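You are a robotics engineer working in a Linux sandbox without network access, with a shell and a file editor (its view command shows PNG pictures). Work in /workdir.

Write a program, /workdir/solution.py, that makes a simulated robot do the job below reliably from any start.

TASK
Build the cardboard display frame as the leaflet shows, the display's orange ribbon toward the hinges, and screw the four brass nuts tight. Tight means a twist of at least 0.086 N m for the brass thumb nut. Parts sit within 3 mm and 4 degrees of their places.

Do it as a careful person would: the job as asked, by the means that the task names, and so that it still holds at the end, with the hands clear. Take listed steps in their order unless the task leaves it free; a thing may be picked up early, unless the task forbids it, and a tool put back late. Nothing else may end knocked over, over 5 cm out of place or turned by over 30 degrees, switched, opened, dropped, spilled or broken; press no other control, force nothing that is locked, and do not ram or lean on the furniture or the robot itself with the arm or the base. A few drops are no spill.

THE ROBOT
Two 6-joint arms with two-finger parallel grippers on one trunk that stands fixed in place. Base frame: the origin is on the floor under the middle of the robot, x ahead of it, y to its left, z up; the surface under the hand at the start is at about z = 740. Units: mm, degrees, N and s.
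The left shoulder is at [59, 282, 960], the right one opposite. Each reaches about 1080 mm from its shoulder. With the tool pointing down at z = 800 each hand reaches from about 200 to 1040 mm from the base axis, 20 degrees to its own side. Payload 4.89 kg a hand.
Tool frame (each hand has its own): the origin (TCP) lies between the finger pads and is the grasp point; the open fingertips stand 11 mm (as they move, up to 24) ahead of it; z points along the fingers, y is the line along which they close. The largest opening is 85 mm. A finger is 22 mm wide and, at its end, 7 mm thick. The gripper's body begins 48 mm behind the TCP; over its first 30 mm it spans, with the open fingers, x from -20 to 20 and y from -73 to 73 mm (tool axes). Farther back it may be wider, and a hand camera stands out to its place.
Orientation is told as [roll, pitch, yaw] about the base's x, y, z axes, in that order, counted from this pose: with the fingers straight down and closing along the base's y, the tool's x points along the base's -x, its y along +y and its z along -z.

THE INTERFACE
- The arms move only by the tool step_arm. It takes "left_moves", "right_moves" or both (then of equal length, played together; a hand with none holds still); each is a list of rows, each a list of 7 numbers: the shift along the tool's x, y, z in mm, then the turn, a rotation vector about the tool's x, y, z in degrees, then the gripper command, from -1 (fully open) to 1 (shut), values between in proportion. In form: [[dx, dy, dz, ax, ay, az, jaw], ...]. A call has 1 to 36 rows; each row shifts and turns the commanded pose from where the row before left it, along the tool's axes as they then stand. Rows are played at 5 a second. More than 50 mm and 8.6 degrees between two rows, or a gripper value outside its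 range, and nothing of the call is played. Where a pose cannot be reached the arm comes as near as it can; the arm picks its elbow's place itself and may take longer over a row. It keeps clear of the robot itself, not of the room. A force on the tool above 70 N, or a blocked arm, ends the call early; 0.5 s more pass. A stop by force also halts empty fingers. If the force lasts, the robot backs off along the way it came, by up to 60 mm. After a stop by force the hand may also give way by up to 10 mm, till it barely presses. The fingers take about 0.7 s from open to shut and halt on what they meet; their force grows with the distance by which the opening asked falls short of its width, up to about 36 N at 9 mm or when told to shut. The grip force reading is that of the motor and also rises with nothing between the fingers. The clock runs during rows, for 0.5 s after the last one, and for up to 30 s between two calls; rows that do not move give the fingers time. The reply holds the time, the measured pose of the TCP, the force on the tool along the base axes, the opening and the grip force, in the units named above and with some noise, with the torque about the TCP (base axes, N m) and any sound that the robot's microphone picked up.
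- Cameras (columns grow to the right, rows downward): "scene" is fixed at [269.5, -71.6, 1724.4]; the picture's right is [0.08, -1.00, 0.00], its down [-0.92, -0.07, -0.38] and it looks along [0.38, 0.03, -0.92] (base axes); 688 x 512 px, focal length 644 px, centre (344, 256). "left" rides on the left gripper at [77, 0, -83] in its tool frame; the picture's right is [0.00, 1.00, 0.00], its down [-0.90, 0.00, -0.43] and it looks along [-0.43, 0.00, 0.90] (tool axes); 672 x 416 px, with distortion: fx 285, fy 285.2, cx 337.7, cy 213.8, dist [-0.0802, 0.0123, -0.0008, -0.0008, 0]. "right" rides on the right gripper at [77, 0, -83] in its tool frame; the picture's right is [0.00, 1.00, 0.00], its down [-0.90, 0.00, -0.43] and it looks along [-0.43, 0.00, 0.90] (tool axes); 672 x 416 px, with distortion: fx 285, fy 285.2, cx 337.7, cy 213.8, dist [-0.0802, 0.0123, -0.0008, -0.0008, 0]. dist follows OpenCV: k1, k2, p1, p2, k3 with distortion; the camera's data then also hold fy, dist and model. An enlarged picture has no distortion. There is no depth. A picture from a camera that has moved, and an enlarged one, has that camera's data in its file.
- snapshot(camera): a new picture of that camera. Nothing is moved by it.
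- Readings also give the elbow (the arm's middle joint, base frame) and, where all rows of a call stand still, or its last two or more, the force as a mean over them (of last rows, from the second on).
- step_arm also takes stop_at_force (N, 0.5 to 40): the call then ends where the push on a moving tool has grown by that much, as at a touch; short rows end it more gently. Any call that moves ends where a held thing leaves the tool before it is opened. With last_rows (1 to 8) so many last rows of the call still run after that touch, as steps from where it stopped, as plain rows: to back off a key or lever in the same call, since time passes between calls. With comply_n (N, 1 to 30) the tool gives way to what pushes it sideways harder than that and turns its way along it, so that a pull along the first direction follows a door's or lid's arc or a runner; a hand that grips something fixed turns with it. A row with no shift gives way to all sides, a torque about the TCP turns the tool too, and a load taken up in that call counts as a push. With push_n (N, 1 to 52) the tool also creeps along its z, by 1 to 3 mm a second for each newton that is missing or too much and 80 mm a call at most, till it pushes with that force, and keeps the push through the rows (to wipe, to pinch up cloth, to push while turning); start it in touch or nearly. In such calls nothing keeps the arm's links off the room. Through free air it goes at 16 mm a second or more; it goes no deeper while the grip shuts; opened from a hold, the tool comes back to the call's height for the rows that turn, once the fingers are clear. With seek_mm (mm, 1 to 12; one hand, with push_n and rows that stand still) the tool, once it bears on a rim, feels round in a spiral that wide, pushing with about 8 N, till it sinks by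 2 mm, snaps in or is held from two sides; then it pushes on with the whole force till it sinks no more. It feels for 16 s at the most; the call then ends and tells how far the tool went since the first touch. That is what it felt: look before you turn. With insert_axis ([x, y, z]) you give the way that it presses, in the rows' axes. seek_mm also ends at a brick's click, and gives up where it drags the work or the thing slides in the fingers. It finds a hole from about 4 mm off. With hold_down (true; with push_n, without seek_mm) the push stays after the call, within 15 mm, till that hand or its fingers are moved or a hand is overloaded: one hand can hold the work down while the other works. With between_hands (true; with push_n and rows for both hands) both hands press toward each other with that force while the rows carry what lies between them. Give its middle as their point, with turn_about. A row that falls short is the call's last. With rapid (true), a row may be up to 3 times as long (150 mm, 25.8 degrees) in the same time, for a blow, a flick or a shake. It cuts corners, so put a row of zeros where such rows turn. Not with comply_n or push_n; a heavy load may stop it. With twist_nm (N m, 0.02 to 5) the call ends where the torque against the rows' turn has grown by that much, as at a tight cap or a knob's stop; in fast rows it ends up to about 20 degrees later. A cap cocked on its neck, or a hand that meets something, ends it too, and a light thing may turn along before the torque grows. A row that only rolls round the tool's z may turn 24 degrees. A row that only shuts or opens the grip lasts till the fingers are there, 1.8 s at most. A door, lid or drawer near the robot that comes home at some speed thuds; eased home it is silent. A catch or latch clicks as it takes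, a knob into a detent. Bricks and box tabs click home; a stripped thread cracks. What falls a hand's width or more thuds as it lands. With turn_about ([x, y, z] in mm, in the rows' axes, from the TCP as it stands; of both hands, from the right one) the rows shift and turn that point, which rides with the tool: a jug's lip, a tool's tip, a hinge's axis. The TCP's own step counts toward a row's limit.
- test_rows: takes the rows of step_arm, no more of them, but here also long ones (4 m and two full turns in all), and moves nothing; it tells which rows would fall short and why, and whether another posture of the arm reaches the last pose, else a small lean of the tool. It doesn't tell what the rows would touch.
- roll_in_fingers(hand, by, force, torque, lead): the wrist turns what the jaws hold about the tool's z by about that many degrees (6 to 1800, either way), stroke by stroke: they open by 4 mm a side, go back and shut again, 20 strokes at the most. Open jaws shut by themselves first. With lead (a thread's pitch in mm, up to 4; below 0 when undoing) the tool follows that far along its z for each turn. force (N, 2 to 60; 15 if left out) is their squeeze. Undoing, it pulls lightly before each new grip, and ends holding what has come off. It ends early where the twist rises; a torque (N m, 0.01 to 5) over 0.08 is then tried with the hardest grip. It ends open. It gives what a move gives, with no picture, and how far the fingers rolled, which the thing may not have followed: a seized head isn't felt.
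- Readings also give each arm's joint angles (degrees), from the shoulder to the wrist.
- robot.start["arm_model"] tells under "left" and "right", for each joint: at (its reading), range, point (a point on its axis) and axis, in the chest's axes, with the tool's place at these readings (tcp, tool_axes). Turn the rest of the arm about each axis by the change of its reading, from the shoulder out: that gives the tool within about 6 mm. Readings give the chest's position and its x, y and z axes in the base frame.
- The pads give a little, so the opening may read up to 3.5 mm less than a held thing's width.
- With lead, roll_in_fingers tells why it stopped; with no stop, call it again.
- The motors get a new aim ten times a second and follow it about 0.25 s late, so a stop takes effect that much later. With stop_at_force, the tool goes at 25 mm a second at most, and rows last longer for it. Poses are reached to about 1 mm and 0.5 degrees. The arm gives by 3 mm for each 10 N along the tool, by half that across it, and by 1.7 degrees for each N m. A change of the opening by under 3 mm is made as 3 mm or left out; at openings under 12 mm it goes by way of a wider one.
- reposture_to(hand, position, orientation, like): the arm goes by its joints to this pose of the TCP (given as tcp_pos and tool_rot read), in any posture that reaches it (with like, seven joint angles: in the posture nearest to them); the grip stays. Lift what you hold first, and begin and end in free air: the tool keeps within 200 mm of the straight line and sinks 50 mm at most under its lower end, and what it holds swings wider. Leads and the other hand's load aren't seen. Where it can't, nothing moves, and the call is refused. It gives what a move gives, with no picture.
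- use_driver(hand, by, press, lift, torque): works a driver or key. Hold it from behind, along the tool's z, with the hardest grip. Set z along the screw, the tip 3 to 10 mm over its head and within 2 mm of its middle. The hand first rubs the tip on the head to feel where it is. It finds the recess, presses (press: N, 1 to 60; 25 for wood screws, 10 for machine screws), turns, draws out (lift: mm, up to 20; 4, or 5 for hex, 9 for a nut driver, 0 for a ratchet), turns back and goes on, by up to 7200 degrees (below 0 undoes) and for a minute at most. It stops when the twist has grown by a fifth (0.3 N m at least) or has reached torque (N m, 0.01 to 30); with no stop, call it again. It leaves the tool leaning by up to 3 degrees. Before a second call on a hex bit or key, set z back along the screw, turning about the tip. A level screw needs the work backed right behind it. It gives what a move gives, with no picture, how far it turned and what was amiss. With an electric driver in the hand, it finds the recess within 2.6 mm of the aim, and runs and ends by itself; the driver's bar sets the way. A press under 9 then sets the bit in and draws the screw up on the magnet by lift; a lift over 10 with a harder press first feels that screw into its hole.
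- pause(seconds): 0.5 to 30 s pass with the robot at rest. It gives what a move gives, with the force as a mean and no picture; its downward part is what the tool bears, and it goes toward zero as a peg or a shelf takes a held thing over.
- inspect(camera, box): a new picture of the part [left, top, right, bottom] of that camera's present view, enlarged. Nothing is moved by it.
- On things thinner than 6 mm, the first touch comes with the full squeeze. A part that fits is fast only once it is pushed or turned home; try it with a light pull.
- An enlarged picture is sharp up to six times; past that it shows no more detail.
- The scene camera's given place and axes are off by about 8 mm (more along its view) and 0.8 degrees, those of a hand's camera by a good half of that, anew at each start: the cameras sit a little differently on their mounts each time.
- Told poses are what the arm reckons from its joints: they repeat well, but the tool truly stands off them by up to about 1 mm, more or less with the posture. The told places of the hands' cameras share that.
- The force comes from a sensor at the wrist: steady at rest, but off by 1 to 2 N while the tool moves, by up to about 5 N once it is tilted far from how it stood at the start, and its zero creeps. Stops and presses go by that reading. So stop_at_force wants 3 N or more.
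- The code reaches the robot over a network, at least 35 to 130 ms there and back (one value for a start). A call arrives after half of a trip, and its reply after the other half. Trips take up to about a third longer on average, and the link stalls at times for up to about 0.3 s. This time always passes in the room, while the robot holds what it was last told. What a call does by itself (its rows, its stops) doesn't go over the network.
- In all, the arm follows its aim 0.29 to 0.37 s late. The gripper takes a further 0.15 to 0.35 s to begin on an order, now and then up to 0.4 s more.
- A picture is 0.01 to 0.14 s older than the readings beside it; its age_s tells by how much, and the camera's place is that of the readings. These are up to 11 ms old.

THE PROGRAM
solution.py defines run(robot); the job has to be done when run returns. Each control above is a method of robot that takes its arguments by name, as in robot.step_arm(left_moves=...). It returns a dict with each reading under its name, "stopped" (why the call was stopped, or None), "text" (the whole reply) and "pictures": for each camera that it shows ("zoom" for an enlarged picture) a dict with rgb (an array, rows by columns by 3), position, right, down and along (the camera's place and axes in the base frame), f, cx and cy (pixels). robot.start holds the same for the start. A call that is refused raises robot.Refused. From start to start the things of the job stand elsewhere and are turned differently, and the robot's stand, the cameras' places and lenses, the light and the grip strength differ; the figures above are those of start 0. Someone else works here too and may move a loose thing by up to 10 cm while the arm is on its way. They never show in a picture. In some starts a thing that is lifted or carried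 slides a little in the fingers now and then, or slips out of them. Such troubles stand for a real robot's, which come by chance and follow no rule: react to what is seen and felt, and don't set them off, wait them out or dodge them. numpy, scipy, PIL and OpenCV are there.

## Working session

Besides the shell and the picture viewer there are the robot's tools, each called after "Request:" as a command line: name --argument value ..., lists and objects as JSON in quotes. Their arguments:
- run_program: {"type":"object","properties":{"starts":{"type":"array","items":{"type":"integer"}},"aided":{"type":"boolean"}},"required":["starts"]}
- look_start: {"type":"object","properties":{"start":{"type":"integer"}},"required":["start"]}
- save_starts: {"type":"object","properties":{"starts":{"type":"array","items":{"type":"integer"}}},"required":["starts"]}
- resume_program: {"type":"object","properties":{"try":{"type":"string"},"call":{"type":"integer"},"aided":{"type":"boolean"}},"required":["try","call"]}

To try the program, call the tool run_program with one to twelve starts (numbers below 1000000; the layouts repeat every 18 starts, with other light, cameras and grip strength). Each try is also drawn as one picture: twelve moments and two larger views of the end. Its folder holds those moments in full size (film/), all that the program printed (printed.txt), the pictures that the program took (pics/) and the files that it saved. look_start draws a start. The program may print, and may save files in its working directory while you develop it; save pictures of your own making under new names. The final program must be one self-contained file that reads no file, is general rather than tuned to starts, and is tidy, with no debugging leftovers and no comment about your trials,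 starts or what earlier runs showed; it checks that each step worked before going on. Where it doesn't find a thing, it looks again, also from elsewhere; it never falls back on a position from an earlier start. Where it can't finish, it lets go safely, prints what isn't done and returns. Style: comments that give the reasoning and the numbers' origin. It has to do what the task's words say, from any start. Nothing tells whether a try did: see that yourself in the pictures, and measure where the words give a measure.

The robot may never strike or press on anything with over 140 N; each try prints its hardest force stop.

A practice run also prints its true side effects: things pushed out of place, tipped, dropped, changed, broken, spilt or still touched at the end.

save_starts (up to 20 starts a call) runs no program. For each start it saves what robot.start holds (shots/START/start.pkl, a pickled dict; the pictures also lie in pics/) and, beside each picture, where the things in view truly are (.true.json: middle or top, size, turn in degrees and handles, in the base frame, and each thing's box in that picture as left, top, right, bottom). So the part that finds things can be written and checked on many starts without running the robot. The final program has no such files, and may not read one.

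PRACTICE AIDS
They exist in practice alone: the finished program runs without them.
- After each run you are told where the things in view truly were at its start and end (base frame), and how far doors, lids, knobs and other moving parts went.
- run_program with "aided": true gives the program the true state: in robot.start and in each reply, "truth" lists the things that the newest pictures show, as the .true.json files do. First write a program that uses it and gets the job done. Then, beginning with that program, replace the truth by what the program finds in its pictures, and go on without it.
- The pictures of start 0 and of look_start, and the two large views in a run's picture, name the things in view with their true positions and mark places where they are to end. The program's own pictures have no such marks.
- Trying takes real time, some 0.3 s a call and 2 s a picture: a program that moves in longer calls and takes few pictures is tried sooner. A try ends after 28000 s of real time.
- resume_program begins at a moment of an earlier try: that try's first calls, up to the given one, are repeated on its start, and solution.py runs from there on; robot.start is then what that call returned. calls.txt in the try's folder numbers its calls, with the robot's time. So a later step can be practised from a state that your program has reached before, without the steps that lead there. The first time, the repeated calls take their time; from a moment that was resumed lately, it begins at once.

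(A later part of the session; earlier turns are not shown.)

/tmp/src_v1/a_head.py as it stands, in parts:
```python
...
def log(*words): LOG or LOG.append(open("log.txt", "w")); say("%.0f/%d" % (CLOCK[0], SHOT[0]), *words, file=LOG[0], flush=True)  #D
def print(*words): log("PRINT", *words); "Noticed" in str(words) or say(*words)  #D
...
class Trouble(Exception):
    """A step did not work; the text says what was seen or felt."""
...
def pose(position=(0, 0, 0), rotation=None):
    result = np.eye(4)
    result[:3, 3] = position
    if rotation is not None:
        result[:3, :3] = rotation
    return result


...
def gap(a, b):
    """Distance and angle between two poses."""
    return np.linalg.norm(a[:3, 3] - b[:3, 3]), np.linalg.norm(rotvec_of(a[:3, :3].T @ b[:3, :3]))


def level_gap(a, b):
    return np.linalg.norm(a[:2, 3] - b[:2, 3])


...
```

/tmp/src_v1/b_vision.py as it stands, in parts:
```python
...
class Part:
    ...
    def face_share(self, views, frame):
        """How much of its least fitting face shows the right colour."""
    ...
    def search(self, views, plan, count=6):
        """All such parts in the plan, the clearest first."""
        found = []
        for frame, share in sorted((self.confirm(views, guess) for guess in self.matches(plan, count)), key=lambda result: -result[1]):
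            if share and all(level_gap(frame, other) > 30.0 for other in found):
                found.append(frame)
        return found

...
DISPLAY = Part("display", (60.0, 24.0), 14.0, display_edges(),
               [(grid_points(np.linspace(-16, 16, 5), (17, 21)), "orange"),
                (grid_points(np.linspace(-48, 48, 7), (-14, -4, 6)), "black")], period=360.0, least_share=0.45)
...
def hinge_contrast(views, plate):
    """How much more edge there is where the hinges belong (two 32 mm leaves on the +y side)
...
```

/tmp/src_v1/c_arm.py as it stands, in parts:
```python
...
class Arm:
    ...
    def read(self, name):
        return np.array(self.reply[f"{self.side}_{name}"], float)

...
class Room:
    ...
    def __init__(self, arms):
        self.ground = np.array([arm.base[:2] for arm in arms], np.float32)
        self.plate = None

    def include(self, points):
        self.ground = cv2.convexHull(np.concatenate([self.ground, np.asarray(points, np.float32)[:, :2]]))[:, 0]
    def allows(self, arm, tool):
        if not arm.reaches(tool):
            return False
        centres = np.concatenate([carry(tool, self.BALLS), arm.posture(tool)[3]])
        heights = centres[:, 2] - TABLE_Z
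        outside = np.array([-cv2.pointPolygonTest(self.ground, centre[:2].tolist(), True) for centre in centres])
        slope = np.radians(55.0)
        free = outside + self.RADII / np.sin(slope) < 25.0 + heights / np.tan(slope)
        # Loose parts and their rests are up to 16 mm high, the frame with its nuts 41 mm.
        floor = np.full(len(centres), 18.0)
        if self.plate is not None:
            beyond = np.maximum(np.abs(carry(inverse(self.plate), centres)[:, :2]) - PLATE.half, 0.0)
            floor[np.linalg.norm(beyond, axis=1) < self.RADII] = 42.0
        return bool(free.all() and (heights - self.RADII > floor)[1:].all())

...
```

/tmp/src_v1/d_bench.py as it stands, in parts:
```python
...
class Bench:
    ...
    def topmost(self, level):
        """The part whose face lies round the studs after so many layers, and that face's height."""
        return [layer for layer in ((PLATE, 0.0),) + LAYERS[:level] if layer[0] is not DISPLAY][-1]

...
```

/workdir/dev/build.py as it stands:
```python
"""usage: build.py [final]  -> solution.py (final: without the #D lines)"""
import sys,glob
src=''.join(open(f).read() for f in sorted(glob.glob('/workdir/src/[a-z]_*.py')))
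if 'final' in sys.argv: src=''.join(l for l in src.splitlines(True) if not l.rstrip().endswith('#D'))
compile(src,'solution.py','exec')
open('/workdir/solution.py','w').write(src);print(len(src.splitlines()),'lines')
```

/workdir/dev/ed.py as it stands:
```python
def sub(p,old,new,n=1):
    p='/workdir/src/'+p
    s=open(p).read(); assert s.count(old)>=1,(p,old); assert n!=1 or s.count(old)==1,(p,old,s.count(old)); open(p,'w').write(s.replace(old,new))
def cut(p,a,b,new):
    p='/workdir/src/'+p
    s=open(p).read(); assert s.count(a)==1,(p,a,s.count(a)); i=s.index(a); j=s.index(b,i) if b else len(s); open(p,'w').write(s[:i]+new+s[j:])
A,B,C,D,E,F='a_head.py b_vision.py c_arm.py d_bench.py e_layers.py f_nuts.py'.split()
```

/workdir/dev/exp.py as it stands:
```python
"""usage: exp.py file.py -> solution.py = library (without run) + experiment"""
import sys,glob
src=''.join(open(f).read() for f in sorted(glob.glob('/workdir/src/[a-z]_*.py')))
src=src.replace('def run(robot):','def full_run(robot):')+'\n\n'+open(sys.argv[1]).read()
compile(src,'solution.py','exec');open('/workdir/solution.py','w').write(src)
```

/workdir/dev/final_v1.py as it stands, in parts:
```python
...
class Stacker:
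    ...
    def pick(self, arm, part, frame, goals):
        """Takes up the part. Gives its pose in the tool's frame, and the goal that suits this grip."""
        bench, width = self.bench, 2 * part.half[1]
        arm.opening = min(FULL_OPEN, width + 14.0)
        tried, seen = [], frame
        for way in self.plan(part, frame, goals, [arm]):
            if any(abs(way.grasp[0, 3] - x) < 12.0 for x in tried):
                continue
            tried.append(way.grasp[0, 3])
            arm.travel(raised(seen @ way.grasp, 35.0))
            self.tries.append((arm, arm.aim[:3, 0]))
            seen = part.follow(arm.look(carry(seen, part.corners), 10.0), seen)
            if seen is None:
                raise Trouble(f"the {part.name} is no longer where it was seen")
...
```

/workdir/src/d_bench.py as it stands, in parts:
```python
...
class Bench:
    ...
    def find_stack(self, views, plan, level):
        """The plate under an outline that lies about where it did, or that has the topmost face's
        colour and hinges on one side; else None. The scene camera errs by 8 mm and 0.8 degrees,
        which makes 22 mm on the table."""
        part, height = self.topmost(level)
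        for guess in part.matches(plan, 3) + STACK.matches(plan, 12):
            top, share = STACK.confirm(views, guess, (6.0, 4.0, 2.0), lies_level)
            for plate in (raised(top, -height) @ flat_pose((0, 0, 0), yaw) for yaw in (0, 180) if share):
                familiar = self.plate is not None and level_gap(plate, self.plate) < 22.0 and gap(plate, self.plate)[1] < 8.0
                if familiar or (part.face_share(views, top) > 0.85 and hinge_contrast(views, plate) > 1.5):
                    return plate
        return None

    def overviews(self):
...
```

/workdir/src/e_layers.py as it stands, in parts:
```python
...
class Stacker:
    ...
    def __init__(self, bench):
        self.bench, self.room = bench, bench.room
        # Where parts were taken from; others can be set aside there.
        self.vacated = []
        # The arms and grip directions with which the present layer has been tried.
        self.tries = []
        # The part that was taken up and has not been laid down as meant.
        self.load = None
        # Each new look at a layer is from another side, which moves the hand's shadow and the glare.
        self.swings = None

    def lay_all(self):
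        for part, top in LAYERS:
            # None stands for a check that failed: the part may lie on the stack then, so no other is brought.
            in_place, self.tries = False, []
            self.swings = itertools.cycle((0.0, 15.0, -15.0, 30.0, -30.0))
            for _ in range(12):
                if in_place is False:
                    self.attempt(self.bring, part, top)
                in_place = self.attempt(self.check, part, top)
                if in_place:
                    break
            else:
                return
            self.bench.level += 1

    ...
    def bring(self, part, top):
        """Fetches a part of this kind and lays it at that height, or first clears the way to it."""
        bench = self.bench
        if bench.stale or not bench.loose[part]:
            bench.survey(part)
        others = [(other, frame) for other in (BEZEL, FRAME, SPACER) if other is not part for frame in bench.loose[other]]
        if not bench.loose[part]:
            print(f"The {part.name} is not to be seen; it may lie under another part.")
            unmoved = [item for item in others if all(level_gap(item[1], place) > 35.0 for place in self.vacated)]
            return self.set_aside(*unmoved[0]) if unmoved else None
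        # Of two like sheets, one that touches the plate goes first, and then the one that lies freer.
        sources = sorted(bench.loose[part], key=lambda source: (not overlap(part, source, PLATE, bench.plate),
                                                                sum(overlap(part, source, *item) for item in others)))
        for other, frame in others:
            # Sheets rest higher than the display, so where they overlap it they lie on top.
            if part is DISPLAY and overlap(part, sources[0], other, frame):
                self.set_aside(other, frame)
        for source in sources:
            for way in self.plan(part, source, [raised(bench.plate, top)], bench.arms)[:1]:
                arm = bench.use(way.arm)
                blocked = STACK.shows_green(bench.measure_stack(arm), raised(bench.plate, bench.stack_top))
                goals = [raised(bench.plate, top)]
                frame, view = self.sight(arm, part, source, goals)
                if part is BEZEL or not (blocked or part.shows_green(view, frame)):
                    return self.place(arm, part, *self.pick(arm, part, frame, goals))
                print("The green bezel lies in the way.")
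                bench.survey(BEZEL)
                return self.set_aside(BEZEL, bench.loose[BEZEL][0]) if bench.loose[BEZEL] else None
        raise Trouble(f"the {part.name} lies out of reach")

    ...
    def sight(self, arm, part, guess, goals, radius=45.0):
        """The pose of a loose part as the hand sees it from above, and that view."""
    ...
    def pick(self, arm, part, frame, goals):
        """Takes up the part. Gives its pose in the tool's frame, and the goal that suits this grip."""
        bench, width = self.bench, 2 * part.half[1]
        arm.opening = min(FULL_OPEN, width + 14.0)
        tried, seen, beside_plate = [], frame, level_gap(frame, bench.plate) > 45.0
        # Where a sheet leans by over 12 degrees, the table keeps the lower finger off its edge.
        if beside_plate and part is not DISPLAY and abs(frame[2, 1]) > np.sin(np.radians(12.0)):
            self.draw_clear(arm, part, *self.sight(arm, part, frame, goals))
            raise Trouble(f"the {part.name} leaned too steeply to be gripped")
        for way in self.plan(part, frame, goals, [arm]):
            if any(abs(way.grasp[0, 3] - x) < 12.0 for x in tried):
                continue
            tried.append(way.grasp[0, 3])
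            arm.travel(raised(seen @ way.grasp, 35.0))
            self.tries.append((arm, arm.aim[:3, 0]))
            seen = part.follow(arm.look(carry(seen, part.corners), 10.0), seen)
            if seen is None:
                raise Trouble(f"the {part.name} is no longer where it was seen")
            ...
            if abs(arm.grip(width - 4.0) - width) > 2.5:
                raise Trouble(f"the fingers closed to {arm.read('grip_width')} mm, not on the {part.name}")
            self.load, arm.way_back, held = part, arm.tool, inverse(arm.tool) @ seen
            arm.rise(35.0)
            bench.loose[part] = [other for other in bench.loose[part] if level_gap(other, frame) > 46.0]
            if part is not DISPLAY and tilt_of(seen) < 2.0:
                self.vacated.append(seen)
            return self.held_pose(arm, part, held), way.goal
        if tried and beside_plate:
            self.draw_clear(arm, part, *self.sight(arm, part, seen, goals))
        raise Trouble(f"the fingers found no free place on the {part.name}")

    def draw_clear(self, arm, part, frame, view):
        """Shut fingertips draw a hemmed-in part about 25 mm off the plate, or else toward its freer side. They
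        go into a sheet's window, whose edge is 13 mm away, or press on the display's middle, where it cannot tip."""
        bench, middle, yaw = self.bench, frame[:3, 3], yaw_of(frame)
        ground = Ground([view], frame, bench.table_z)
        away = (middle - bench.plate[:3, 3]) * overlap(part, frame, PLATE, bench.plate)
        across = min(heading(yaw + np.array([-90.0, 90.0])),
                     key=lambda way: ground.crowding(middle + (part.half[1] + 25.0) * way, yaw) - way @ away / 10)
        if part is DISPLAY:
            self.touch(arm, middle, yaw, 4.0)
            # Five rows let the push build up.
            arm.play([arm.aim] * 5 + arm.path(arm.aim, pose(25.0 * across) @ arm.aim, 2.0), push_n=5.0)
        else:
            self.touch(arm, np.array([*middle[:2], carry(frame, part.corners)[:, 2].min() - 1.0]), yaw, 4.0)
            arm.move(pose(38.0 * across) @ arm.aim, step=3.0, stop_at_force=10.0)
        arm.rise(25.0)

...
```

View /workdir/runs/059_start612/film.png

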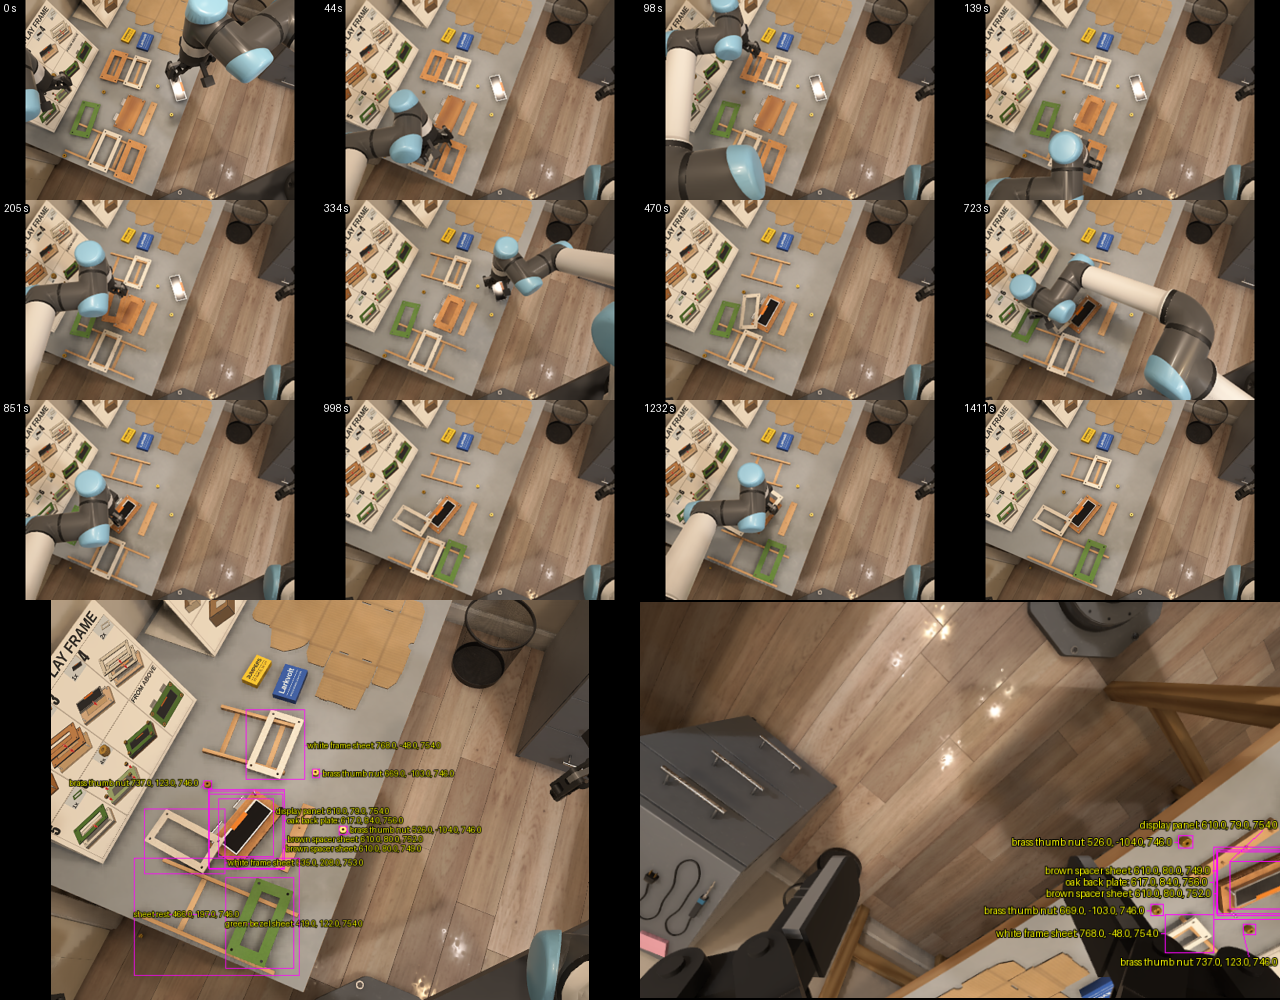

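```bash
cd /workdir; cat > /tmp/e3.py <<'EOF'
exec(open('/workdir/dev/ed.py').read())
sub(E,'''        tried, seen, beside_plate = [], frame, level_gap(frame, bench.plate) > 45.0
        # Where a sheet leans by over 12 degrees, the table keeps the lower finger off its edge.
        if beside_plate and part is not DISPLAY and abs(frame[2, 1]) > np.sin(np.radians(12.0)):
            self.draw_clear(arm, part, *self.sight(arm, part, frame, goals))
            raise Trouble(f"the {part.name} leaned too steeply to be gripped")
''','''        tried, seen = [], frame
''')
sub(E,'''        if tried and beside_plate:
            self.draw_clear''','''        if tried and level_gap(seen, bench.plate) > 45.0 and self.draws < 2:
            self.draws += 1
            self.draw_clear''')
sub(E,'''        self.swings = None
''','''        self.swings = None
        # How often its part has been drawn aside. Twice keeps whatever it pushes along within 5 cm.
        self.draws = 0
''')
sub(E,'''            in_place, self.tries = False, []
''','''            in_place, self.tries, self.draws = False, [], 0
''')
cut(E,'        """Shut fingertips draw a hemmed-in','        bench, middle','''        """Shut fingertips draw a hemmed-in part some 20 mm off the plate, or else toward its freer side.
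        They go into a sheet's window, 11 mm or more from its edge, or press on the display's middle."""
''')
sub(E,'pose(38.0 * across)','pose(35.0 * across)')
sub(D,'''        self.plate = None

    def include''','''        # The plate's pose, and how high things stand on it: its studs 32 mm, later its nuts 41 mm.
        self.plate, self.stack_height = None, 33.0

    def include''')
sub(D,'''        # Loose parts and their rests are up to 16 mm high, the frame with its nuts 41 mm.
''','''        # Loose parts and their rests are up to 16 mm high.
''')
sub(D,'< self.RADII] = 42.0','< self.RADII] = self.stack_height')
sub(F,'''        bench = self.bench
        for _ in range(50):''','''        bench, self.room.stack_height = self.bench, 42.0
        for _ in range(50):''')
sub(D,'''        which makes 22 mm on the table."""
        part, height = self.topmost(level)
''','''        which makes 22 mm on the table; a plate with layers on it may have been moved by 10 cm more."""
        part, height = self.topmost(level)
''')
sub(D,'''                familiar = self.plate is not None and level_gap(plate, self.plate) < 22.0 and gap(plate, self.plate)[1] < 8.0
                if familiar or (part.face_share(views, top) > 0.85 and hinge_contrast(views, plate) > 1.5):
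                    return plate
''','''                familiar = self.plate is not None and level_gap(plate, self.plate) < 22.0 and gap(plate, self.plate)[1] < 8.0
                possible = not self.level or level_gap(plate, self.plate) < 122.0
                if familiar or (possible and part.face_share(views, top) > 0.85 and hinge_contrast(views, plate) > 1.5):
                    return plate
''')
EOF
python /tmp/e3.py; python dev/exp.py dev/x_lean.py; python dev/names.py | grep -v "unused local"
```

```text
unused globals {'full_run', 'run'}
max line 151
Traceback (most recent call last):
  File "/tmp/e3.py", line 25, in <module>
    sub(D,'''        self.plate = None
    ~~~^^^^^^^^^^^^^^^^^^^^^^^^^^^^^^^
    
    
    ...<2 lines>...
    
    
        def include''')
        ^^^^^^^^^^^^^^^
  File "<string>", line 3, in sub
AssertionError: ('/workdir/src/d_bench.py', '        self.plate = None\n\n    def include')
```

Request:
run_program --starts '[612,604,607,610,616]'

```text
start 612: the program ran to its end; ended at 1959 s after 1281 calls; force stops 0; side effects: none; picture: runs/060_start612/film.png
truly, at the start (base frame, mm): oak back plate middle [609.0, 59.0, 756.0], turned -46.0 degrees; brown spacer sheet middle [417.0, 120.0, 754.0], turned -44.0 degrees; brown spacer sheet middle [837.0, 38.0, 754.0], turned -41.0 degrees; white frame sheet middle [767.0, -47.0, 754.0], turned -42.0 degrees; white frame sheet middle [495.0, 198.0, 754.0], turned -44.0 degrees; green bezel sheet middle [651.0, 231.0, 751.0], turned -35.0 degrees; display panel middle [627.0, -181.0, 747.0], turned 171.0 degrees; brass thumb nut middle [540.0, 353.0, 746.0], turned 153.0 degrees; brass thumb nut middle [526.0, -104.0, 746.0], turned 105.0 degrees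; brass thumb nut middle [669.0, -103.0, 746.0], turned -126.0 degrees; brass thumb nut middle [737.0, 123.0, 746.0], turned -85.0 degrees; frame leaflet middle [865.0, 291.0, 873.0], turned -44.0 degrees; sheet rest middle [495.0, 198.0, 746.0], turned -45.0 degrees; peg strip middle [552.0, -7.0, 747.0], turned -45.0 degrees; sheet rest middle [802.0, -5.0, 746.0], turned -40.0 degrees
truly, at the end (base frame, mm): oak back plate middle [608.0, 58.0, 756.0], turned -46.0 degrees; brown spacer sheet middle [602.0, 52.0, 752.0], turned -46.0 degrees; brown spacer sheet middle [602.0, 53.0, 749.0], turned -46.0 degrees; white frame sheet middle [602.0, 52.0, 759.0], turned -46.0 degrees; white frame sheet middle [603.0, 53.0, 756.0], turned -46.0 degrees; green bezel sheet middle [693.0, 102.0, 742.0], turned -46.0 degrees; display panel middle [602.0, 52.0, 754.0], turned -46.0 degrees; brass thumb nut middle [540.0, 353.0, 746.0], turned 153.0 degrees; brass thumb nut middle [526.0, -104.0, 746.0], turned 105.0 degrees; brass thumb nut middle [669.0, -103.0, 746.0], turned -126.0 degrees; brass thumb nut middle [737.0, 124.0, 746.0], turned -85.0 degrees; sheet rest middle [495.0, 198.0, 746.0], turned -45.0 degrees
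truly, parts that move: mailer left inner wall turns from 90 (shut) to 0 (open) degrees: 0 at the start, 0 to 0 on the way, 0 at the end; mailer left wall top turns from 90 (shut) to 0 (open) degrees: 0 at the start, 0 to 0 on the way, 0 at the end; mailer left front ear turns from 90 (shut) to 0 (open) degrees: -0 at the start, -0 to -0 on the way, -0 at the end
The brown spacer lies partly on the plate.
The white frame lies partly on the plate.
The white frame lies amiss on the stack.
The white frame lies partly on the plate.
The white frame lies amiss on the stack.
The white frame lies partly on the plate.
The white frame lies partly on the plate.
The white frame lies partly on the plate.
The green bezel lies partly on the plate.
level 5

start 604: the program ran to its end; ended at 1292 s after 883 calls; force stops 0; side effects: none; picture: runs/060_start604/film.png
truly, at the start (base frame, mm): oak back plate middle [730.0, 30.0, 756.0], turned -45.0 degrees; brown spacer sheet middle [539.0, 88.0, 754.0], turned -44.0 degrees; brown spacer sheet middle [890.0, -83.0, 754.0], turned -52.0 degrees; white frame sheet middle [804.0, -152.0, 754.0], turned -53.0 degrees; white frame sheet middle [617.0, 166.0, 754.0], turned -44.0 degrees; green bezel sheet middle [746.0, 186.0, 754.0], turned 145.0 degrees; display panel middle [806.0, 106.0, 747.0], turned -42.0 degrees; brass thumb nut middle [910.0, 45.0, 746.0], turned -15.0 degrees; brass thumb nut middle [564.0, -30.0, 746.0], turned -43.0 degrees; brass thumb nut middle [617.0, -108.0, 746.0], turned 40.0 degrees; brass thumb nut middle [601.0, -64.0, 746.0], turned 83.0 degrees; sheet rest middle [617.0, 166.0, 746.0], turned -45.0 degrees; frame leaflet middle [1008.0, 216.0, 873.0], turned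 -43.0 degrees; mailer left front ear middle [939.0, -390.0, 741.0], turned to -0.0 degrees (shut 90.0, open 0.0); mailer left inner wall middle [945.0, -273.0, 741.0], turned to 0.0 degrees (shut 90.0, open 0.0); sheet rest middle [847.0, -118.0, 746.0], turned -51.0 degrees
truly, at the end (base frame, mm): oak back plate middle [728.0, 29.0, 756.0], turned -47.0 degrees; brown spacer sheet middle [722.0, 24.0, 749.0], turned -47.0 degrees; brown spacer sheet middle [722.0, 24.0, 752.0], turned -47.0 degrees; white frame sheet middle [824.0, 62.0, 742.0], turned -51.0 degrees; white frame sheet middle [722.0, 24.0, 756.0], turned -47.0 degrees; green bezel sheet middle [539.0, 89.0, 754.0], turned 137.0 degrees; display panel middle [722.0, 24.0, 754.0], turned -46.0 degrees; brass thumb nut middle [910.0, 45.0, 746.0], turned -15.0 degrees; brass thumb nut middle [564.0, -30.0, 746.0], turned -43.0 degrees; brass thumb nut middle [617.0, -108.0, 746.0], turned 40.0 degrees; brass thumb nut middle [601.0, -64.0, 746.0], turned 83.0 degrees
truly, parts that move: mailer left front ear turns from 90 (shut) to 0 (open) degrees: -0 at the start, -0 to -0 on the way, -0 at the end; mailer left inner wall turns from 90 (shut) to 0 (open) degrees: 0 at the start, 0 to 0 on the way, 0 at the end; mailer left wall top turns from 90 (shut) to 0 (open) degrees: 0 at the start, 0 to 0 on the way, 0 at the end
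The brown spacer lies partly on the plate.
The white frame lies partly on the plate.
The white frame lies partly on the plate.
level 4

start 607: the program ran to its end; ended at 1287 s after 881 calls; force stops 0; side effects: frame pegs was pushed out of place; picture: runs/060_start607/film.png
truly, at the start (base frame, mm): oak back plate middle [640.0, 12.0, 756.0], turned -38.0 degrees; brown spacer sheet middle [415.0, 56.0, 754.0], turned -47.0 degrees; brown spacer sheet middle [805.0, -87.0, 754.0], turned -40.0 degrees; white frame sheet middle [735.0, -172.0, 754.0], turned -41.0 degrees; white frame sheet middle [497.0, 129.0, 754.0], turned -47.0 degrees; green bezel sheet middle [579.0, 202.0, 754.0], turned -48.0 degrees; display panel middle [709.0, 105.0, 747.0], turned -51.0 degrees; brass thumb nut middle [616.0, -264.0, 746.0], turned -35.0 degrees; brass thumb nut middle [861.0, 5.0, 746.0], turned 4.0 degrees; brass thumb nut middle [425.0, -69.0, 746.0], turned 144.0 degrees; brass thumb nut middle [491.0, -140.0, 746.0], turned 29.0 degrees; sheet rest middle [770.0, -130.0, 746.0], turned -39.0 degrees; frame leaflet middle [909.0, 171.0, 873.0], turned -41.0 degrees; peg strip middle [552.0, -78.0, 747.0], turned -45.0 degrees; mailer left inner wall middle [839.0, -308.0, 741.0], turned to 0.0 degrees (shut 90.0, open 0.0); mailer left wall top middle [863.0, -332.0, 741.0], turned to 0.0 degrees (shut 90.0, open 0.0)
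truly, at the end (base frame, mm): oak back plate middle [635.0, 8.0, 756.0], turned -32.0 degrees; brown spacer sheet middle [631.0, 2.0, 749.0], turned -32.0 degrees; brown spacer sheet middle [631.0, 1.0, 752.0], turned -32.0 degrees; white frame sheet middle [735.0, -172.0, 754.0], turned -41.0 degrees; white frame sheet middle [543.0, -50.0, 753.0], turned -83.0 degrees; green bezel sheet middle [579.0, 202.0, 754.0], turned -48.0 degrees; display panel middle [631.0, 2.0, 754.0], turned -32.0 degrees; brass thumb nut middle [616.0, -264.0, 746.0], turned -35.0 degrees; brass thumb nut middle [861.0, 5.0, 746.0], turned 4.0 degrees; brass thumb nut middle [425.0, -69.0, 746.0], turned 144.0 degrees; brass thumb nut middle [479.0, -140.0, 746.0], turned 22.0 degrees; door middle [440.0, 864.0, 999.0], turned to 0.0 degrees (shut 0.0, open 100.0); sheet rest middle [497.0, 129.0, 746.0], turned -48.0 degrees; peg strip middle [496.0, -99.0, 747.0], turned -83.0 degrees
truly, parts that move: mailer left inner wall turns from 90 (shut) to 0 (open) degrees: 0 at the start, 0 to 0 on the way, 0 at the end; mailer left wall top turns from 90 (shut) to 0 (open) degrees: 0 at the start, 0 to 0 on the way, 0 at the end; door turns from 0 (shut) to 100 (open) degrees: 0 at the start, 0 to 0 on the way, 0 at the end
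The brown spacer lies partly on the plate.
The white frame lies partly on the plate.
level 3

start 610: the program ran to its end; ended at 997 s after 750 calls; force stops 0; side effects: none; picture: runs/060_start610/film.png
truly, at the start (base frame, mm): oak back plate middle [629.0, 11.0, 756.0], turned -46.0 degrees; brown spacer sheet middle [429.0, 59.0, 754.0], turned -45.0 degrees; brown spacer sheet middle [755.0, -136.0, 754.0], turned -51.0 degrees; white frame sheet middle [670.0, -206.0, 754.0], turned -52.0 degrees; white frame sheet middle [509.0, 135.0, 754.0], turned -45.0 degrees; green bezel sheet middle [588.0, 211.0, 754.0], turned -46.0 degrees; display panel middle [764.0, 66.0, 747.0], turned -38.0 degrees; brass thumb nut middle [413.0, -28.0, 746.0], turned -114.0 degrees; brass thumb nut middle [489.0, -89.0, 746.0], turned -112.0 degrees; brass thumb nut middle [835.0, -58.0, 746.0], turned 152.0 degrees; brass thumb nut middle [519.0, 1.0, 746.0], turned -152.0 degrees; frame leaflet middle [804.0, 238.0, 873.0], turned -45.0 degrees; sheet rest middle [712.0, -171.0, 746.0], turned -50.0 degrees; peg strip middle [552.0, -78.0, 747.0], turned -45.0 degrees; sheet rest middle [509.0, 135.0, 746.0], turned -46.0 degrees; mailer left inner wall middle [839.0, -308.0, 741.0], turned to 0.0 degrees (shut 90.0, open 0.0)
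truly, at the end (base frame, mm): oak back plate middle [629.0, 11.0, 756.0], turned -46.0 degrees; brown spacer sheet middle [624.0, 6.0, 752.0], turned -46.0 degrees; brown spacer sheet middle [624.0, 5.0, 749.0], turned -46.0 degrees; white frame sheet middle [608.0, -48.0, 754.0], turned -43.0 degrees; white frame sheet middle [509.0, 135.0, 754.0], turned -45.0 degrees; green bezel sheet middle [588.0, 211.0, 754.0], turned -46.0 degrees; display panel middle [624.0, 6.0, 754.0], turned -46.0 degrees; brass thumb nut middle [413.0, -28.0, 746.0], turned -114.0 degrees; brass thumb nut middle [489.0, -89.0, 746.0], turned -112.0 degrees; brass thumb nut middle [835.0, -58.0, 746.0], turned 152.0 degrees; brass thumb nut middle [519.0, 1.0, 746.0], turned -152.0 degrees; door middle [440.0, 864.0, 999.0], turned to 0.0 degrees (shut 0.0, open 100.0); sheet rest middle [509.0, 135.0, 746.0], turned -46.0 degrees
truly, parts that move: mailer left inner wall turns from 90 (shut) to 0 (open) degrees: 0 at the start, 0 to 0 on the way, 0 at the end; door turns from 0 (shut) to 100 (open) degrees: 0 at the start, 0 to 0 on the way, 0 at the end; mailer left wall top turns from 90 (shut) to 0 (open) degrees: 0 at the start, 0 to 0 on the way, 0 at the end
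The brown spacer lies partly on the plate.
The white frame lies partly on the plate.
The white frame lies amiss on the stack.
The white frame lies amiss on the stack.
The white frame lies amiss on the stack.
The white frame lies amiss on the stack.
The white frame lies amiss on the stack.
The white frame lies amiss on the stack.
The white frame lies amiss on the stack.
The white frame lies amiss on the stack.
The white frame lies amiss on the stack.
The white frame lies amiss on the stack.
The white frame lies amiss on the stack.
The white frame lies amiss on the stack.
level 3

start 616: the program ran to its end; ended at 965 s after 696 calls; force stops 0; side effects: none; picture: runs/060_start616/film.png
truly, at the start (base frame, mm): oak back plate middle [628.0, -64.0, 756.0], turned -44.0 degrees; brown spacer sheet middle [426.0, -8.0, 754.0], turned -47.0 degrees; brown spacer sheet middle [837.0, -128.0, 754.0], turned -41.0 degrees; white frame sheet middle [766.0, -211.0, 754.0], turned -42.0 degrees; white frame sheet middle [509.0, 65.0, 754.0], turned -47.0 degrees; green bezel sheet middle [591.0, 138.0, 754.0], turned -48.0 degrees; display panel middle [725.0, 6.0, 747.0], turned -54.0 degrees; brass thumb nut middle [479.0, -165.0, 746.0], turned -100.0 degrees; brass thumb nut middle [394.0, -105.0, 746.0], turned -57.0 degrees; brass thumb nut middle [712.0, -272.0, 746.0], turned -60.0 degrees; brass thumb nut middle [624.0, -311.0, 746.0], turned -87.0 degrees; frame leaflet middle [826.0, 136.0, 873.0], turned -46.0 degrees; sheet rest middle [509.0, 65.0, 746.0], turned -48.0 degrees; peg strip middle [552.0, -148.0, 747.0], turned -45.0 degrees; mailer left inner wall middle [839.0, -379.0, 741.0], turned to 0.0 degrees (shut 90.0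, open 0.0); mailer left front ear middle [833.0, -496.0, 741.0], turned to -0.0 degrees (shut 90.0, open 0.0)
truly, at the end (base frame, mm): oak back plate middle [628.0, -64.0, 756.0], turned -43.0 degrees; brown spacer sheet middle [623.0, -70.0, 749.0], turned -43.0 degrees; brown spacer sheet middle [623.0, -69.0, 752.0], turned -43.0 degrees; white frame sheet middle [623.0, -70.0, 756.0], turned -43.0 degrees; white frame sheet middle [623.0, -70.0, 759.0], turned -43.0 degrees; green bezel sheet middle [623.0, -70.0, 763.0], turned -43.0 degrees; display panel middle [623.0, -70.0, 754.0], turned -43.0 degrees; brass thumb nut middle [479.0, -165.0, 746.0], turned -100.0 degrees; brass thumb nut middle [394.0, -105.0, 746.0], turned -57.0 degrees; brass thumb nut middle [712.0, -272.0, 746.0], turned -60.0 degrees; brass thumb nut middle [624.0, -311.0, 746.0], turned -87.0 degrees; door middle [440.0, 793.0, 999.0], turned to 0.0 degrees (shut 0.0, open 100.0); peg strip middle [555.0, -145.0, 747.0], turned -48.0 degrees
truly, parts that move: mailer left inner wall turns from 90 (shut) to 0 (open) degrees: 0 at the start, 0 to 0 on the way, 0 at the end; mailer left front ear turns from 90 (shut) to 0 (open) degrees: -0 at the start, -0 to -0 on the way, -0 at the end; door turns from 0 (shut) to 100 (open) degrees: 0 at the start, 0 to 0 on the way, 0 at the end; mailer left wall top turns from 90 (shut) to 0 (open) degrees: 0 at the start, 0 to 0 on the way, 0 at the end; mailer left outer wall turns from 90 (shut) to 0 (open) degrees: -0 at the start, -0 to -0 on the way, -0 at the end
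The brown spacer lies partly on the plate.
The white frame lies partly on the plate.
The white frame lies partly on the plate.
The white frame lies amiss on the stack.
The green bezel lies partly on the plate.
The green bezel lies amiss on the stack.
The green bezel lies amiss on the stack.
The green bezel lies partly on the plate.
The green bezel lies partly on the plate.
level 6
```

```bash
cd /workdir; grep -n "class Room" src/*; cat > /tmp/show.py <<'EOF'
import re,sys
L=open(f'runs/{sys.argv[1]}/log.txt').read().split('\n')
i=max(k for k,l in enumerate(L) if 'DROP' in l)
n=0
for l in L[i:]:
    if re.search('follow share|outline shares|joint|tips share|TROUBLE|overview|absent|test drop',l): continue
    print(l[:150]); n+=1
    if n>int(sys.argv[2]): break
EOF
for s in 612 604 607 610; do echo "=== $s"; python /tmp/show.py 060_start$s 26; done
```

```text
src/c_arm.py:249:class Room:
=== 612
1290/355 PRINT DROP green bezel [24. 73. 64.] yaw -4
1306/356 sighted green bezel [678.59  87.17 748.24] yaw 133.81 tilt 5.93
1306/356 PRINT The green bezel lies partly on the plate.
1317/357 sighted green bezel [677.7   87.6  747.86] yaw 133.77 tilt 6.02
1320/358    over right [678.22  87.62 747.44] yaw 133.85 tilt 6.10 grasp [-0.    0.    5.73] yaw -0.00 tilt 180.00
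1322/358    stop right 1323.8 stopped in row 7 (right hand): the force on the tool changed by as much as was asked; the commanded pose now l [-0.5 -0.
1328/359    over right [678.3   87.55 747.55] yaw 133.85 tilt 6.03 grasp [22.   -0.    5.73] yaw -0.00 tilt 180.00
1330/359    stop right 1331.8 stopped in row 6 (right hand): the force on the tool changed by as much as was asked; the commanded pose now l [-1.1 -0.
1340/360    over right [677.94  87.34 747.57] yaw 133.83 tilt 6.03 grasp [-22.    -0.     5.73] yaw 180.00 tilt 180.00
1341/360    stop right 1343.3 stopped in row 6 (right hand): the force on the tool changed by as much as was asked; the commanded pose now l [-1.1 -0.
1348/361 sighted green bezel [677.86  87.41 747.68] yaw 133.85 tilt 5.92
1362/361 PRINT Noticed: the fingers found no free place on the green bezel.
1393/373 survey {'brown spacer': [], 'display': [], 'white frame': [], 'green bezel': [array([687., 124.])]}
1402/376 plate left [602.03  53.16 746.61] yaw -46.01 tilt 0.01 share 0.64
1409/377 sighted green bezel [692.83 102.19 743.85] yaw 134.14 tilt 0.19
1409/377 PRINT Noticed: the fingers found no free place on the green bezel.
1444/389 survey {'brown spacer': [], 'display': [], 'white frame': [], 'green bezel': [array([687., 124.])]}
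1452/392 plate left [602.23  53.08 746.62] yaw -46.01 tilt 0.01 share 0.64
1460/393 sighted green bezel [692.77 102.17 744.15] yaw 134.19 tilt 0.42
1460/393 PRINT Noticed: the fingers found no free place on the green bezel.
1495/405 survey {'brown spacer': [], 'display': [], 'white frame': [], 'green bezel': [array([687., 124.])]}
1504/408 plate left [602.35  53.28 746.77] yaw -46.04 tilt 0.01 share 0.63
1513/409 sighted green bezel [692.88 102.12 744.07] yaw 134.16 tilt 0.42
1513/409 PRINT Noticed: the fingers found no free place on the green bezel.
1546/421 survey {'brown spacer': [], 'display': [], 'white frame': [], 'green bezel': [array([688., 124.])]}
1556/424 plate left [602.39  53.08 746.4 ] yaw -46.04 tilt 0.01 share 0.64
1564/425 sighted green bezel [692.89 101.73 743.59] yaw 134.12 tilt 0.32
=== 604
540/147 PRINT DROP white frame [39. 68. 65.] yaw -9
556/148 sighted white frame [800.89  47.66 759.8 ] yaw 125.77 tilt 25.43
556/148 PRINT The white frame lies partly on the plate.
567/149 sighted white frame [801.07  47.9  760.38] yaw 125.60 tilt 25.46
571/150    over left [801.2   47.27 759.85] yaw 125.55 tilt 25.36 grasp [-0.    0.    5.73] yaw -0.00 tilt 180.00
573/150    stop left 575.6 stopped in row 9 (left hand): the force on the tool changed by as much as was asked; the commanded pose now li [-0.5 -0.7  
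580/151    over left [801.1   47.47 760.06] yaw 125.55 tilt 25.32 grasp [22.   -0.    5.73] yaw -0.00 tilt 180.00
581/151    stop left 583.6 stopped in row 9 (left hand): the force on the tool changed by as much as was asked; the commanded pose now li [-0.7 -1.5  
592/152    over left [801.17  47.56 759.93] yaw 125.56 tilt 25.47 grasp [-22.    -0.     5.73] yaw 180.00 tilt 180.00
594/152    stop left 597.0 stopped in row 9 (left hand): the force on the tool changed by as much as was asked; the commanded pose now li [-0.7 -0.8  
602/153 sighted white frame [801.27  47.58 759.77] yaw 125.51 tilt 25.55
617/153 PRINT Noticed: the fingers found no free place on the white frame.
649/171 survey {'brown spacer': [], 'display': [], 'white frame': [array([825.,  50.])], 'green bezel': [array([548.,  85.])]}
660/174 plate right [723.93  25.18 746.59] yaw -44.97 tilt 0.01 share 0.70
667/175 sighted white frame [814.36  55.96 746.88] yaw 129.35 tilt 5.53
670/176    over right [814.56  56.03 746.97] yaw 129.35 tilt 5.48 grasp [1.91 0.   7.13] yaw 180.00 tilt 172.00
672/176    stop right 674.7 stopped in row 9 (right hand): the force on the tool changed by as much as was asked; the commanded pose now l [0.7 1.1 1.
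679/177    over right [813.17  53.48 746.92] yaw 129.30 tilt 5.44 grasp [-18.22  -0.     8.23] yaw 180.00 tilt 164.00
680/177    stop right 682.2 stopped in row 8 (right hand): the force on the tool changed by as much as was asked; the commanded pose now l [-0.3  0.8 
691/178    over right [813.18  53.38 747.24] yaw 129.28 tilt 5.53 grasp [23.91 -0.    7.13] yaw -0.00 tilt 172.00
692/178    stop right 694.5 stopped in row 9 (right hand): the force on the tool changed by as much as was asked; the commanded pose now l [0.  0.4 2.
699/179 sighted white frame [813.38  53.57 747.12] yaw 129.29 tilt 5.61
710/179 PRINT Noticed: the fingers found no free place on the white frame.
743/197 survey {'brown spacer': [], 'display': [], 'white frame': [array([834.,  56.])], 'green bezel': [array([548.,  85.])]}
753/200 plate left [722.38  23.77 746.45] yaw -46.61 tilt 0.01 share 0.60
761/201 sighted white frame [824.04  62.04 743.47] yaw 129.35 tilt 0.22
761/201 PRINT Noticed: the fingers found no free place on the white frame.
=== 607
343/105 PRINT DROP white frame [-25. -62.  65.] yaw -10
354/106 sighted white frame [580.96 -27.73 754.14] yaw 132.30 tilt 17.47
354/106 PRINT The white frame lies partly on the plate.
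363/107 sighted white frame [580.49 -27.99 754.85] yaw 132.35 tilt 17.41
366/108    over right [580.22 -28.06 755.19] yaw 132.31 tilt 17.21 grasp [-0.    0.   10.73] yaw -0.00 tilt 180.00
368/108    stop right 369.9 stopped in row 9 (right hand): the force on the tool changed by as much as was asked; the commanded pose now l [0.3 0.2 1.
374/109    over right [580.39 -28.08 754.85] yaw 132.35 tilt 17.15 grasp [22.   -0.   10.73] yaw -0.00 tilt 180.00
375/109    stop right 377.4 stopped in row 9 (right hand): the force on the tool changed by as much as was asked; the commanded pose now l [0.3 0.5 0.
386/110    over right [580.08 -27.75 754.97] yaw 132.34 tilt 17.32 grasp [-22.    -0.    10.73] yaw 180.00 tilt 180.00
387/110    stop right 389.2 stopped in row 9 (right hand): the force on the tool changed by as much as was asked; the commanded pose now l [-0.4 -0.1 
393/111 sighted white frame [580.37 -27.93 754.88] yaw 132.29 tilt 17.45
408/111 PRINT Noticed: the fingers found no free place on the white frame.
438/123 survey {'brown spacer': [], 'display': [], 'white frame': [array([566., -44.]), array([ 739., -175.])], 'green bezel': [array([584., 200.])]}
447/126 plate left [634.21   3.89 746.38] yaw -34.69 tilt 0.01 share 0.62
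454/127 sighted white frame [563.26 -41.4  753.72] yaw 114.51 tilt 16.57
457/128    over left [563.51 -41.65 753.82] yaw 114.55 tilt 16.54 grasp [0.   0.   5.73] yaw 180.00 tilt 180.00
459/128    stop left 460.4 stopped in row 7 (left hand): the force on the tool changed by as much as was asked; the commanded pose now li [-0.8  0.1  
464/129    over left [563.71 -41.53 753.75] yaw 114.52 tilt 16.60 grasp [-22.    -0.     5.73] yaw 180.00 tilt 180.00
467/129    stop left 468.6 stopped in row 7 (left hand): the force on the tool changed by as much as was asked; the commanded pose now li [-1.2 -0.6  
477/130    over left [563.3  -41.72 753.86] yaw 114.48 tilt 16.59 grasp [22.   -0.    5.73] yaw -0.00 tilt 180.00
478/130    stop left 479.9 stopped in row 7 (left hand): the force on the tool changed by as much as was asked; the commanded pose now li [-1.5  0.   
484/131 sighted white frame [563.4  -41.77 753.87] yaw 114.52 tilt 16.66
495/131 PRINT Noticed: the fingers found no free place on the white frame.
526/143 survey {'brown spacer': [], 'display': [], 'white frame': [array([545., -52.]), array([ 739., -175.])], 'green bezel': [array([584., 200.])]}
536/146 plate right [630.99   1.42 746.9 ] yaw -31.87 tilt 0.01 share 0.55
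542/147 sighted white frame [542.37 -50.24 754.61] yaw 96.76 tilt 16.23
545/148    over right [541.96 -49.96 754.74] yaw 96.79 tilt 15.96 grasp [0.   0.   5.73] yaw 180.00 tilt 180.00
=== 610
426/156 PRINT DROP white frame [ 26. -46.  67.] yaw 2
441/157 sighted white frame [608.47 -46.64 755.09] yaw 137.13 tilt 19.65
441/157 PRINT The white frame lies partly on the plate.
450/158 sighted white frame [608.96 -46.53 756.29] yaw 137.11 tilt 19.47
453/159    over left [608.92 -46.37 756.22] yaw 137.03 tilt 19.00 grasp [-0.    0.   10.48] yaw -0.00 tilt 180.00
455/159    stop left 457.9 stopped in row 9 (left hand): the force on the tool changed by as much as was asked; the commanded pose now li [ 1.6  0.4 -
462/160    over left [608.92 -46.54 755.9 ] yaw 137.04 tilt 18.80 grasp [22.   -0.   10.48] yaw -0.00 tilt 180.00
463/160    stop left 465.6 stopped in row 9 (left hand): the force on the tool changed by as much as was asked; the commanded pose now li [1.4 0.6 0.2
470/161 sighted white frame [608.95 -46.59 756.02] yaw 137.08 tilt 19.51
472/161    stop left 476.0 stopped in row 18 (left hand): the force on the tool changed by as much as was asked; the commanded pose now l [-0.1  0.8  
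480/161 PRINT Noticed: the fingers found no free place on the white frame.
487/164 check white frame [[28.54, -50.18, -12.75], [25.55, -54.38, 12.33], [28.41, -43.92, -12.8], [25.42, -48.13, 12.28]] False
487/164 PRINT The white frame lies amiss on the stack.
497/165 sighted white frame [606.84 -48.6  754.98] yaw 136.74 tilt 19.19
500/166    over right [607.06 -48.27 755.37] yaw 136.76 tilt 18.67 grasp [ 0.    0.   10.73] yaw 180.00 tilt 180.00
501/166    stop right 503.3 stopped in row 9 (right hand): the force on the tool changed by as much as was asked; the commanded pose now l [ 0.4 -0.9 
507/167    over right [607.01 -48.42 755.53] yaw 136.75 tilt 18.59 grasp [-22.    -0.    10.73] yaw 180.00 tilt 180.00
508/167    stop right 510.8 stopped in row 9 (right hand): the force on the tool changed by as much as was asked; the commanded pose now l [ 0.1 -1.3 
519/168    over right [607.14 -48.61 755.32] yaw 136.71 tilt 18.66 grasp [22.   -0.   10.73] yaw -0.00 tilt 180.00
520/168    stop right 523.0 stopped in row 9 (right hand): the force on the tool changed by as much as was asked; the commanded pose now l [ 0.8 -0.8 
527/169 sighted white frame [606.91 -48.58 755.75] yaw 136.81 tilt 19.77
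529/169    stop right 533.3 stopped in row 18 (right hand): the force on the tool changed by as much as was asked; the commanded pose now  [ 0.3 -1.1 
538/169 PRINT Noticed: the fingers found no free place on the white frame.
544/172 check white frame [[28.54, -50.62, -13.3], [25.46, -54.85, 11.83], [28.4, -44.16, -13.41], [25.32, -48.39, 11.72]] False
544/172 PRINT The white frame lies amiss on the stack.
553/173 sighted white frame [607.08 -48.44 755.92] yaw 136.64 tilt 19.18
556/174    over left [607.27 -48.51 755.71] yaw 136.55 tilt 18.88 grasp [-0.    0.   10.73] yaw -0.00 tilt 180.00
```

```bash
cd /workdir; python - <<'EOF'
s=open('/tmp/e3.py').read()
i=s.index("sub(D,'''        self.plate = None")
rest=s[i:]
rest=rest.replace("sub(D,'''        self.plate = None","sub(C,'''        self.plate = None").replace("sub(D,'''        # Loose parts","sub(C,'''        # Loose parts").replace("sub(D,'< self.RADII]","sub(C,'< self.RADII]")
exec("exec(open('/workdir/dev/ed.py').read())\n"+rest)
EOF
python dev/build.py && python dev/names.py | grep -v "unused local"; grep -n "stack_height\|possible = not\|self.draws" src/*; awk 'length>135 && !/#D$/{print FILENAME": "FNR": "length}' src/*
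```

```text
1929 lines
unused globals {'run'}
max line 138
src/c_arm.py:261:        self.plate, self.stack_height = None, 33.0
src/c_arm.py:278:            floor[np.linalg.norm(beyond, axis=1) < self.RADII] = self.stack_height
src/d_bench.py:123:                possible = not self.level or level_gap(plate, self.plate) < 122.0
src/e_layers.py:35:        self.draws = 0
src/e_layers.py:40:            in_place, self.tries, self.draws = False, [], 0
src/e_layers.py:188:        if tried and level_gap(seen, bench.plate) > 45.0 and self.draws < 2:
src/e_layers.py:189:            self.draws += 1
src/f_nuts.py:70:        bench, self.room.stack_height = self.bench, 42.0
src/f_nuts.py: 130: 138
src/f_nuts.py: 171: 136
```

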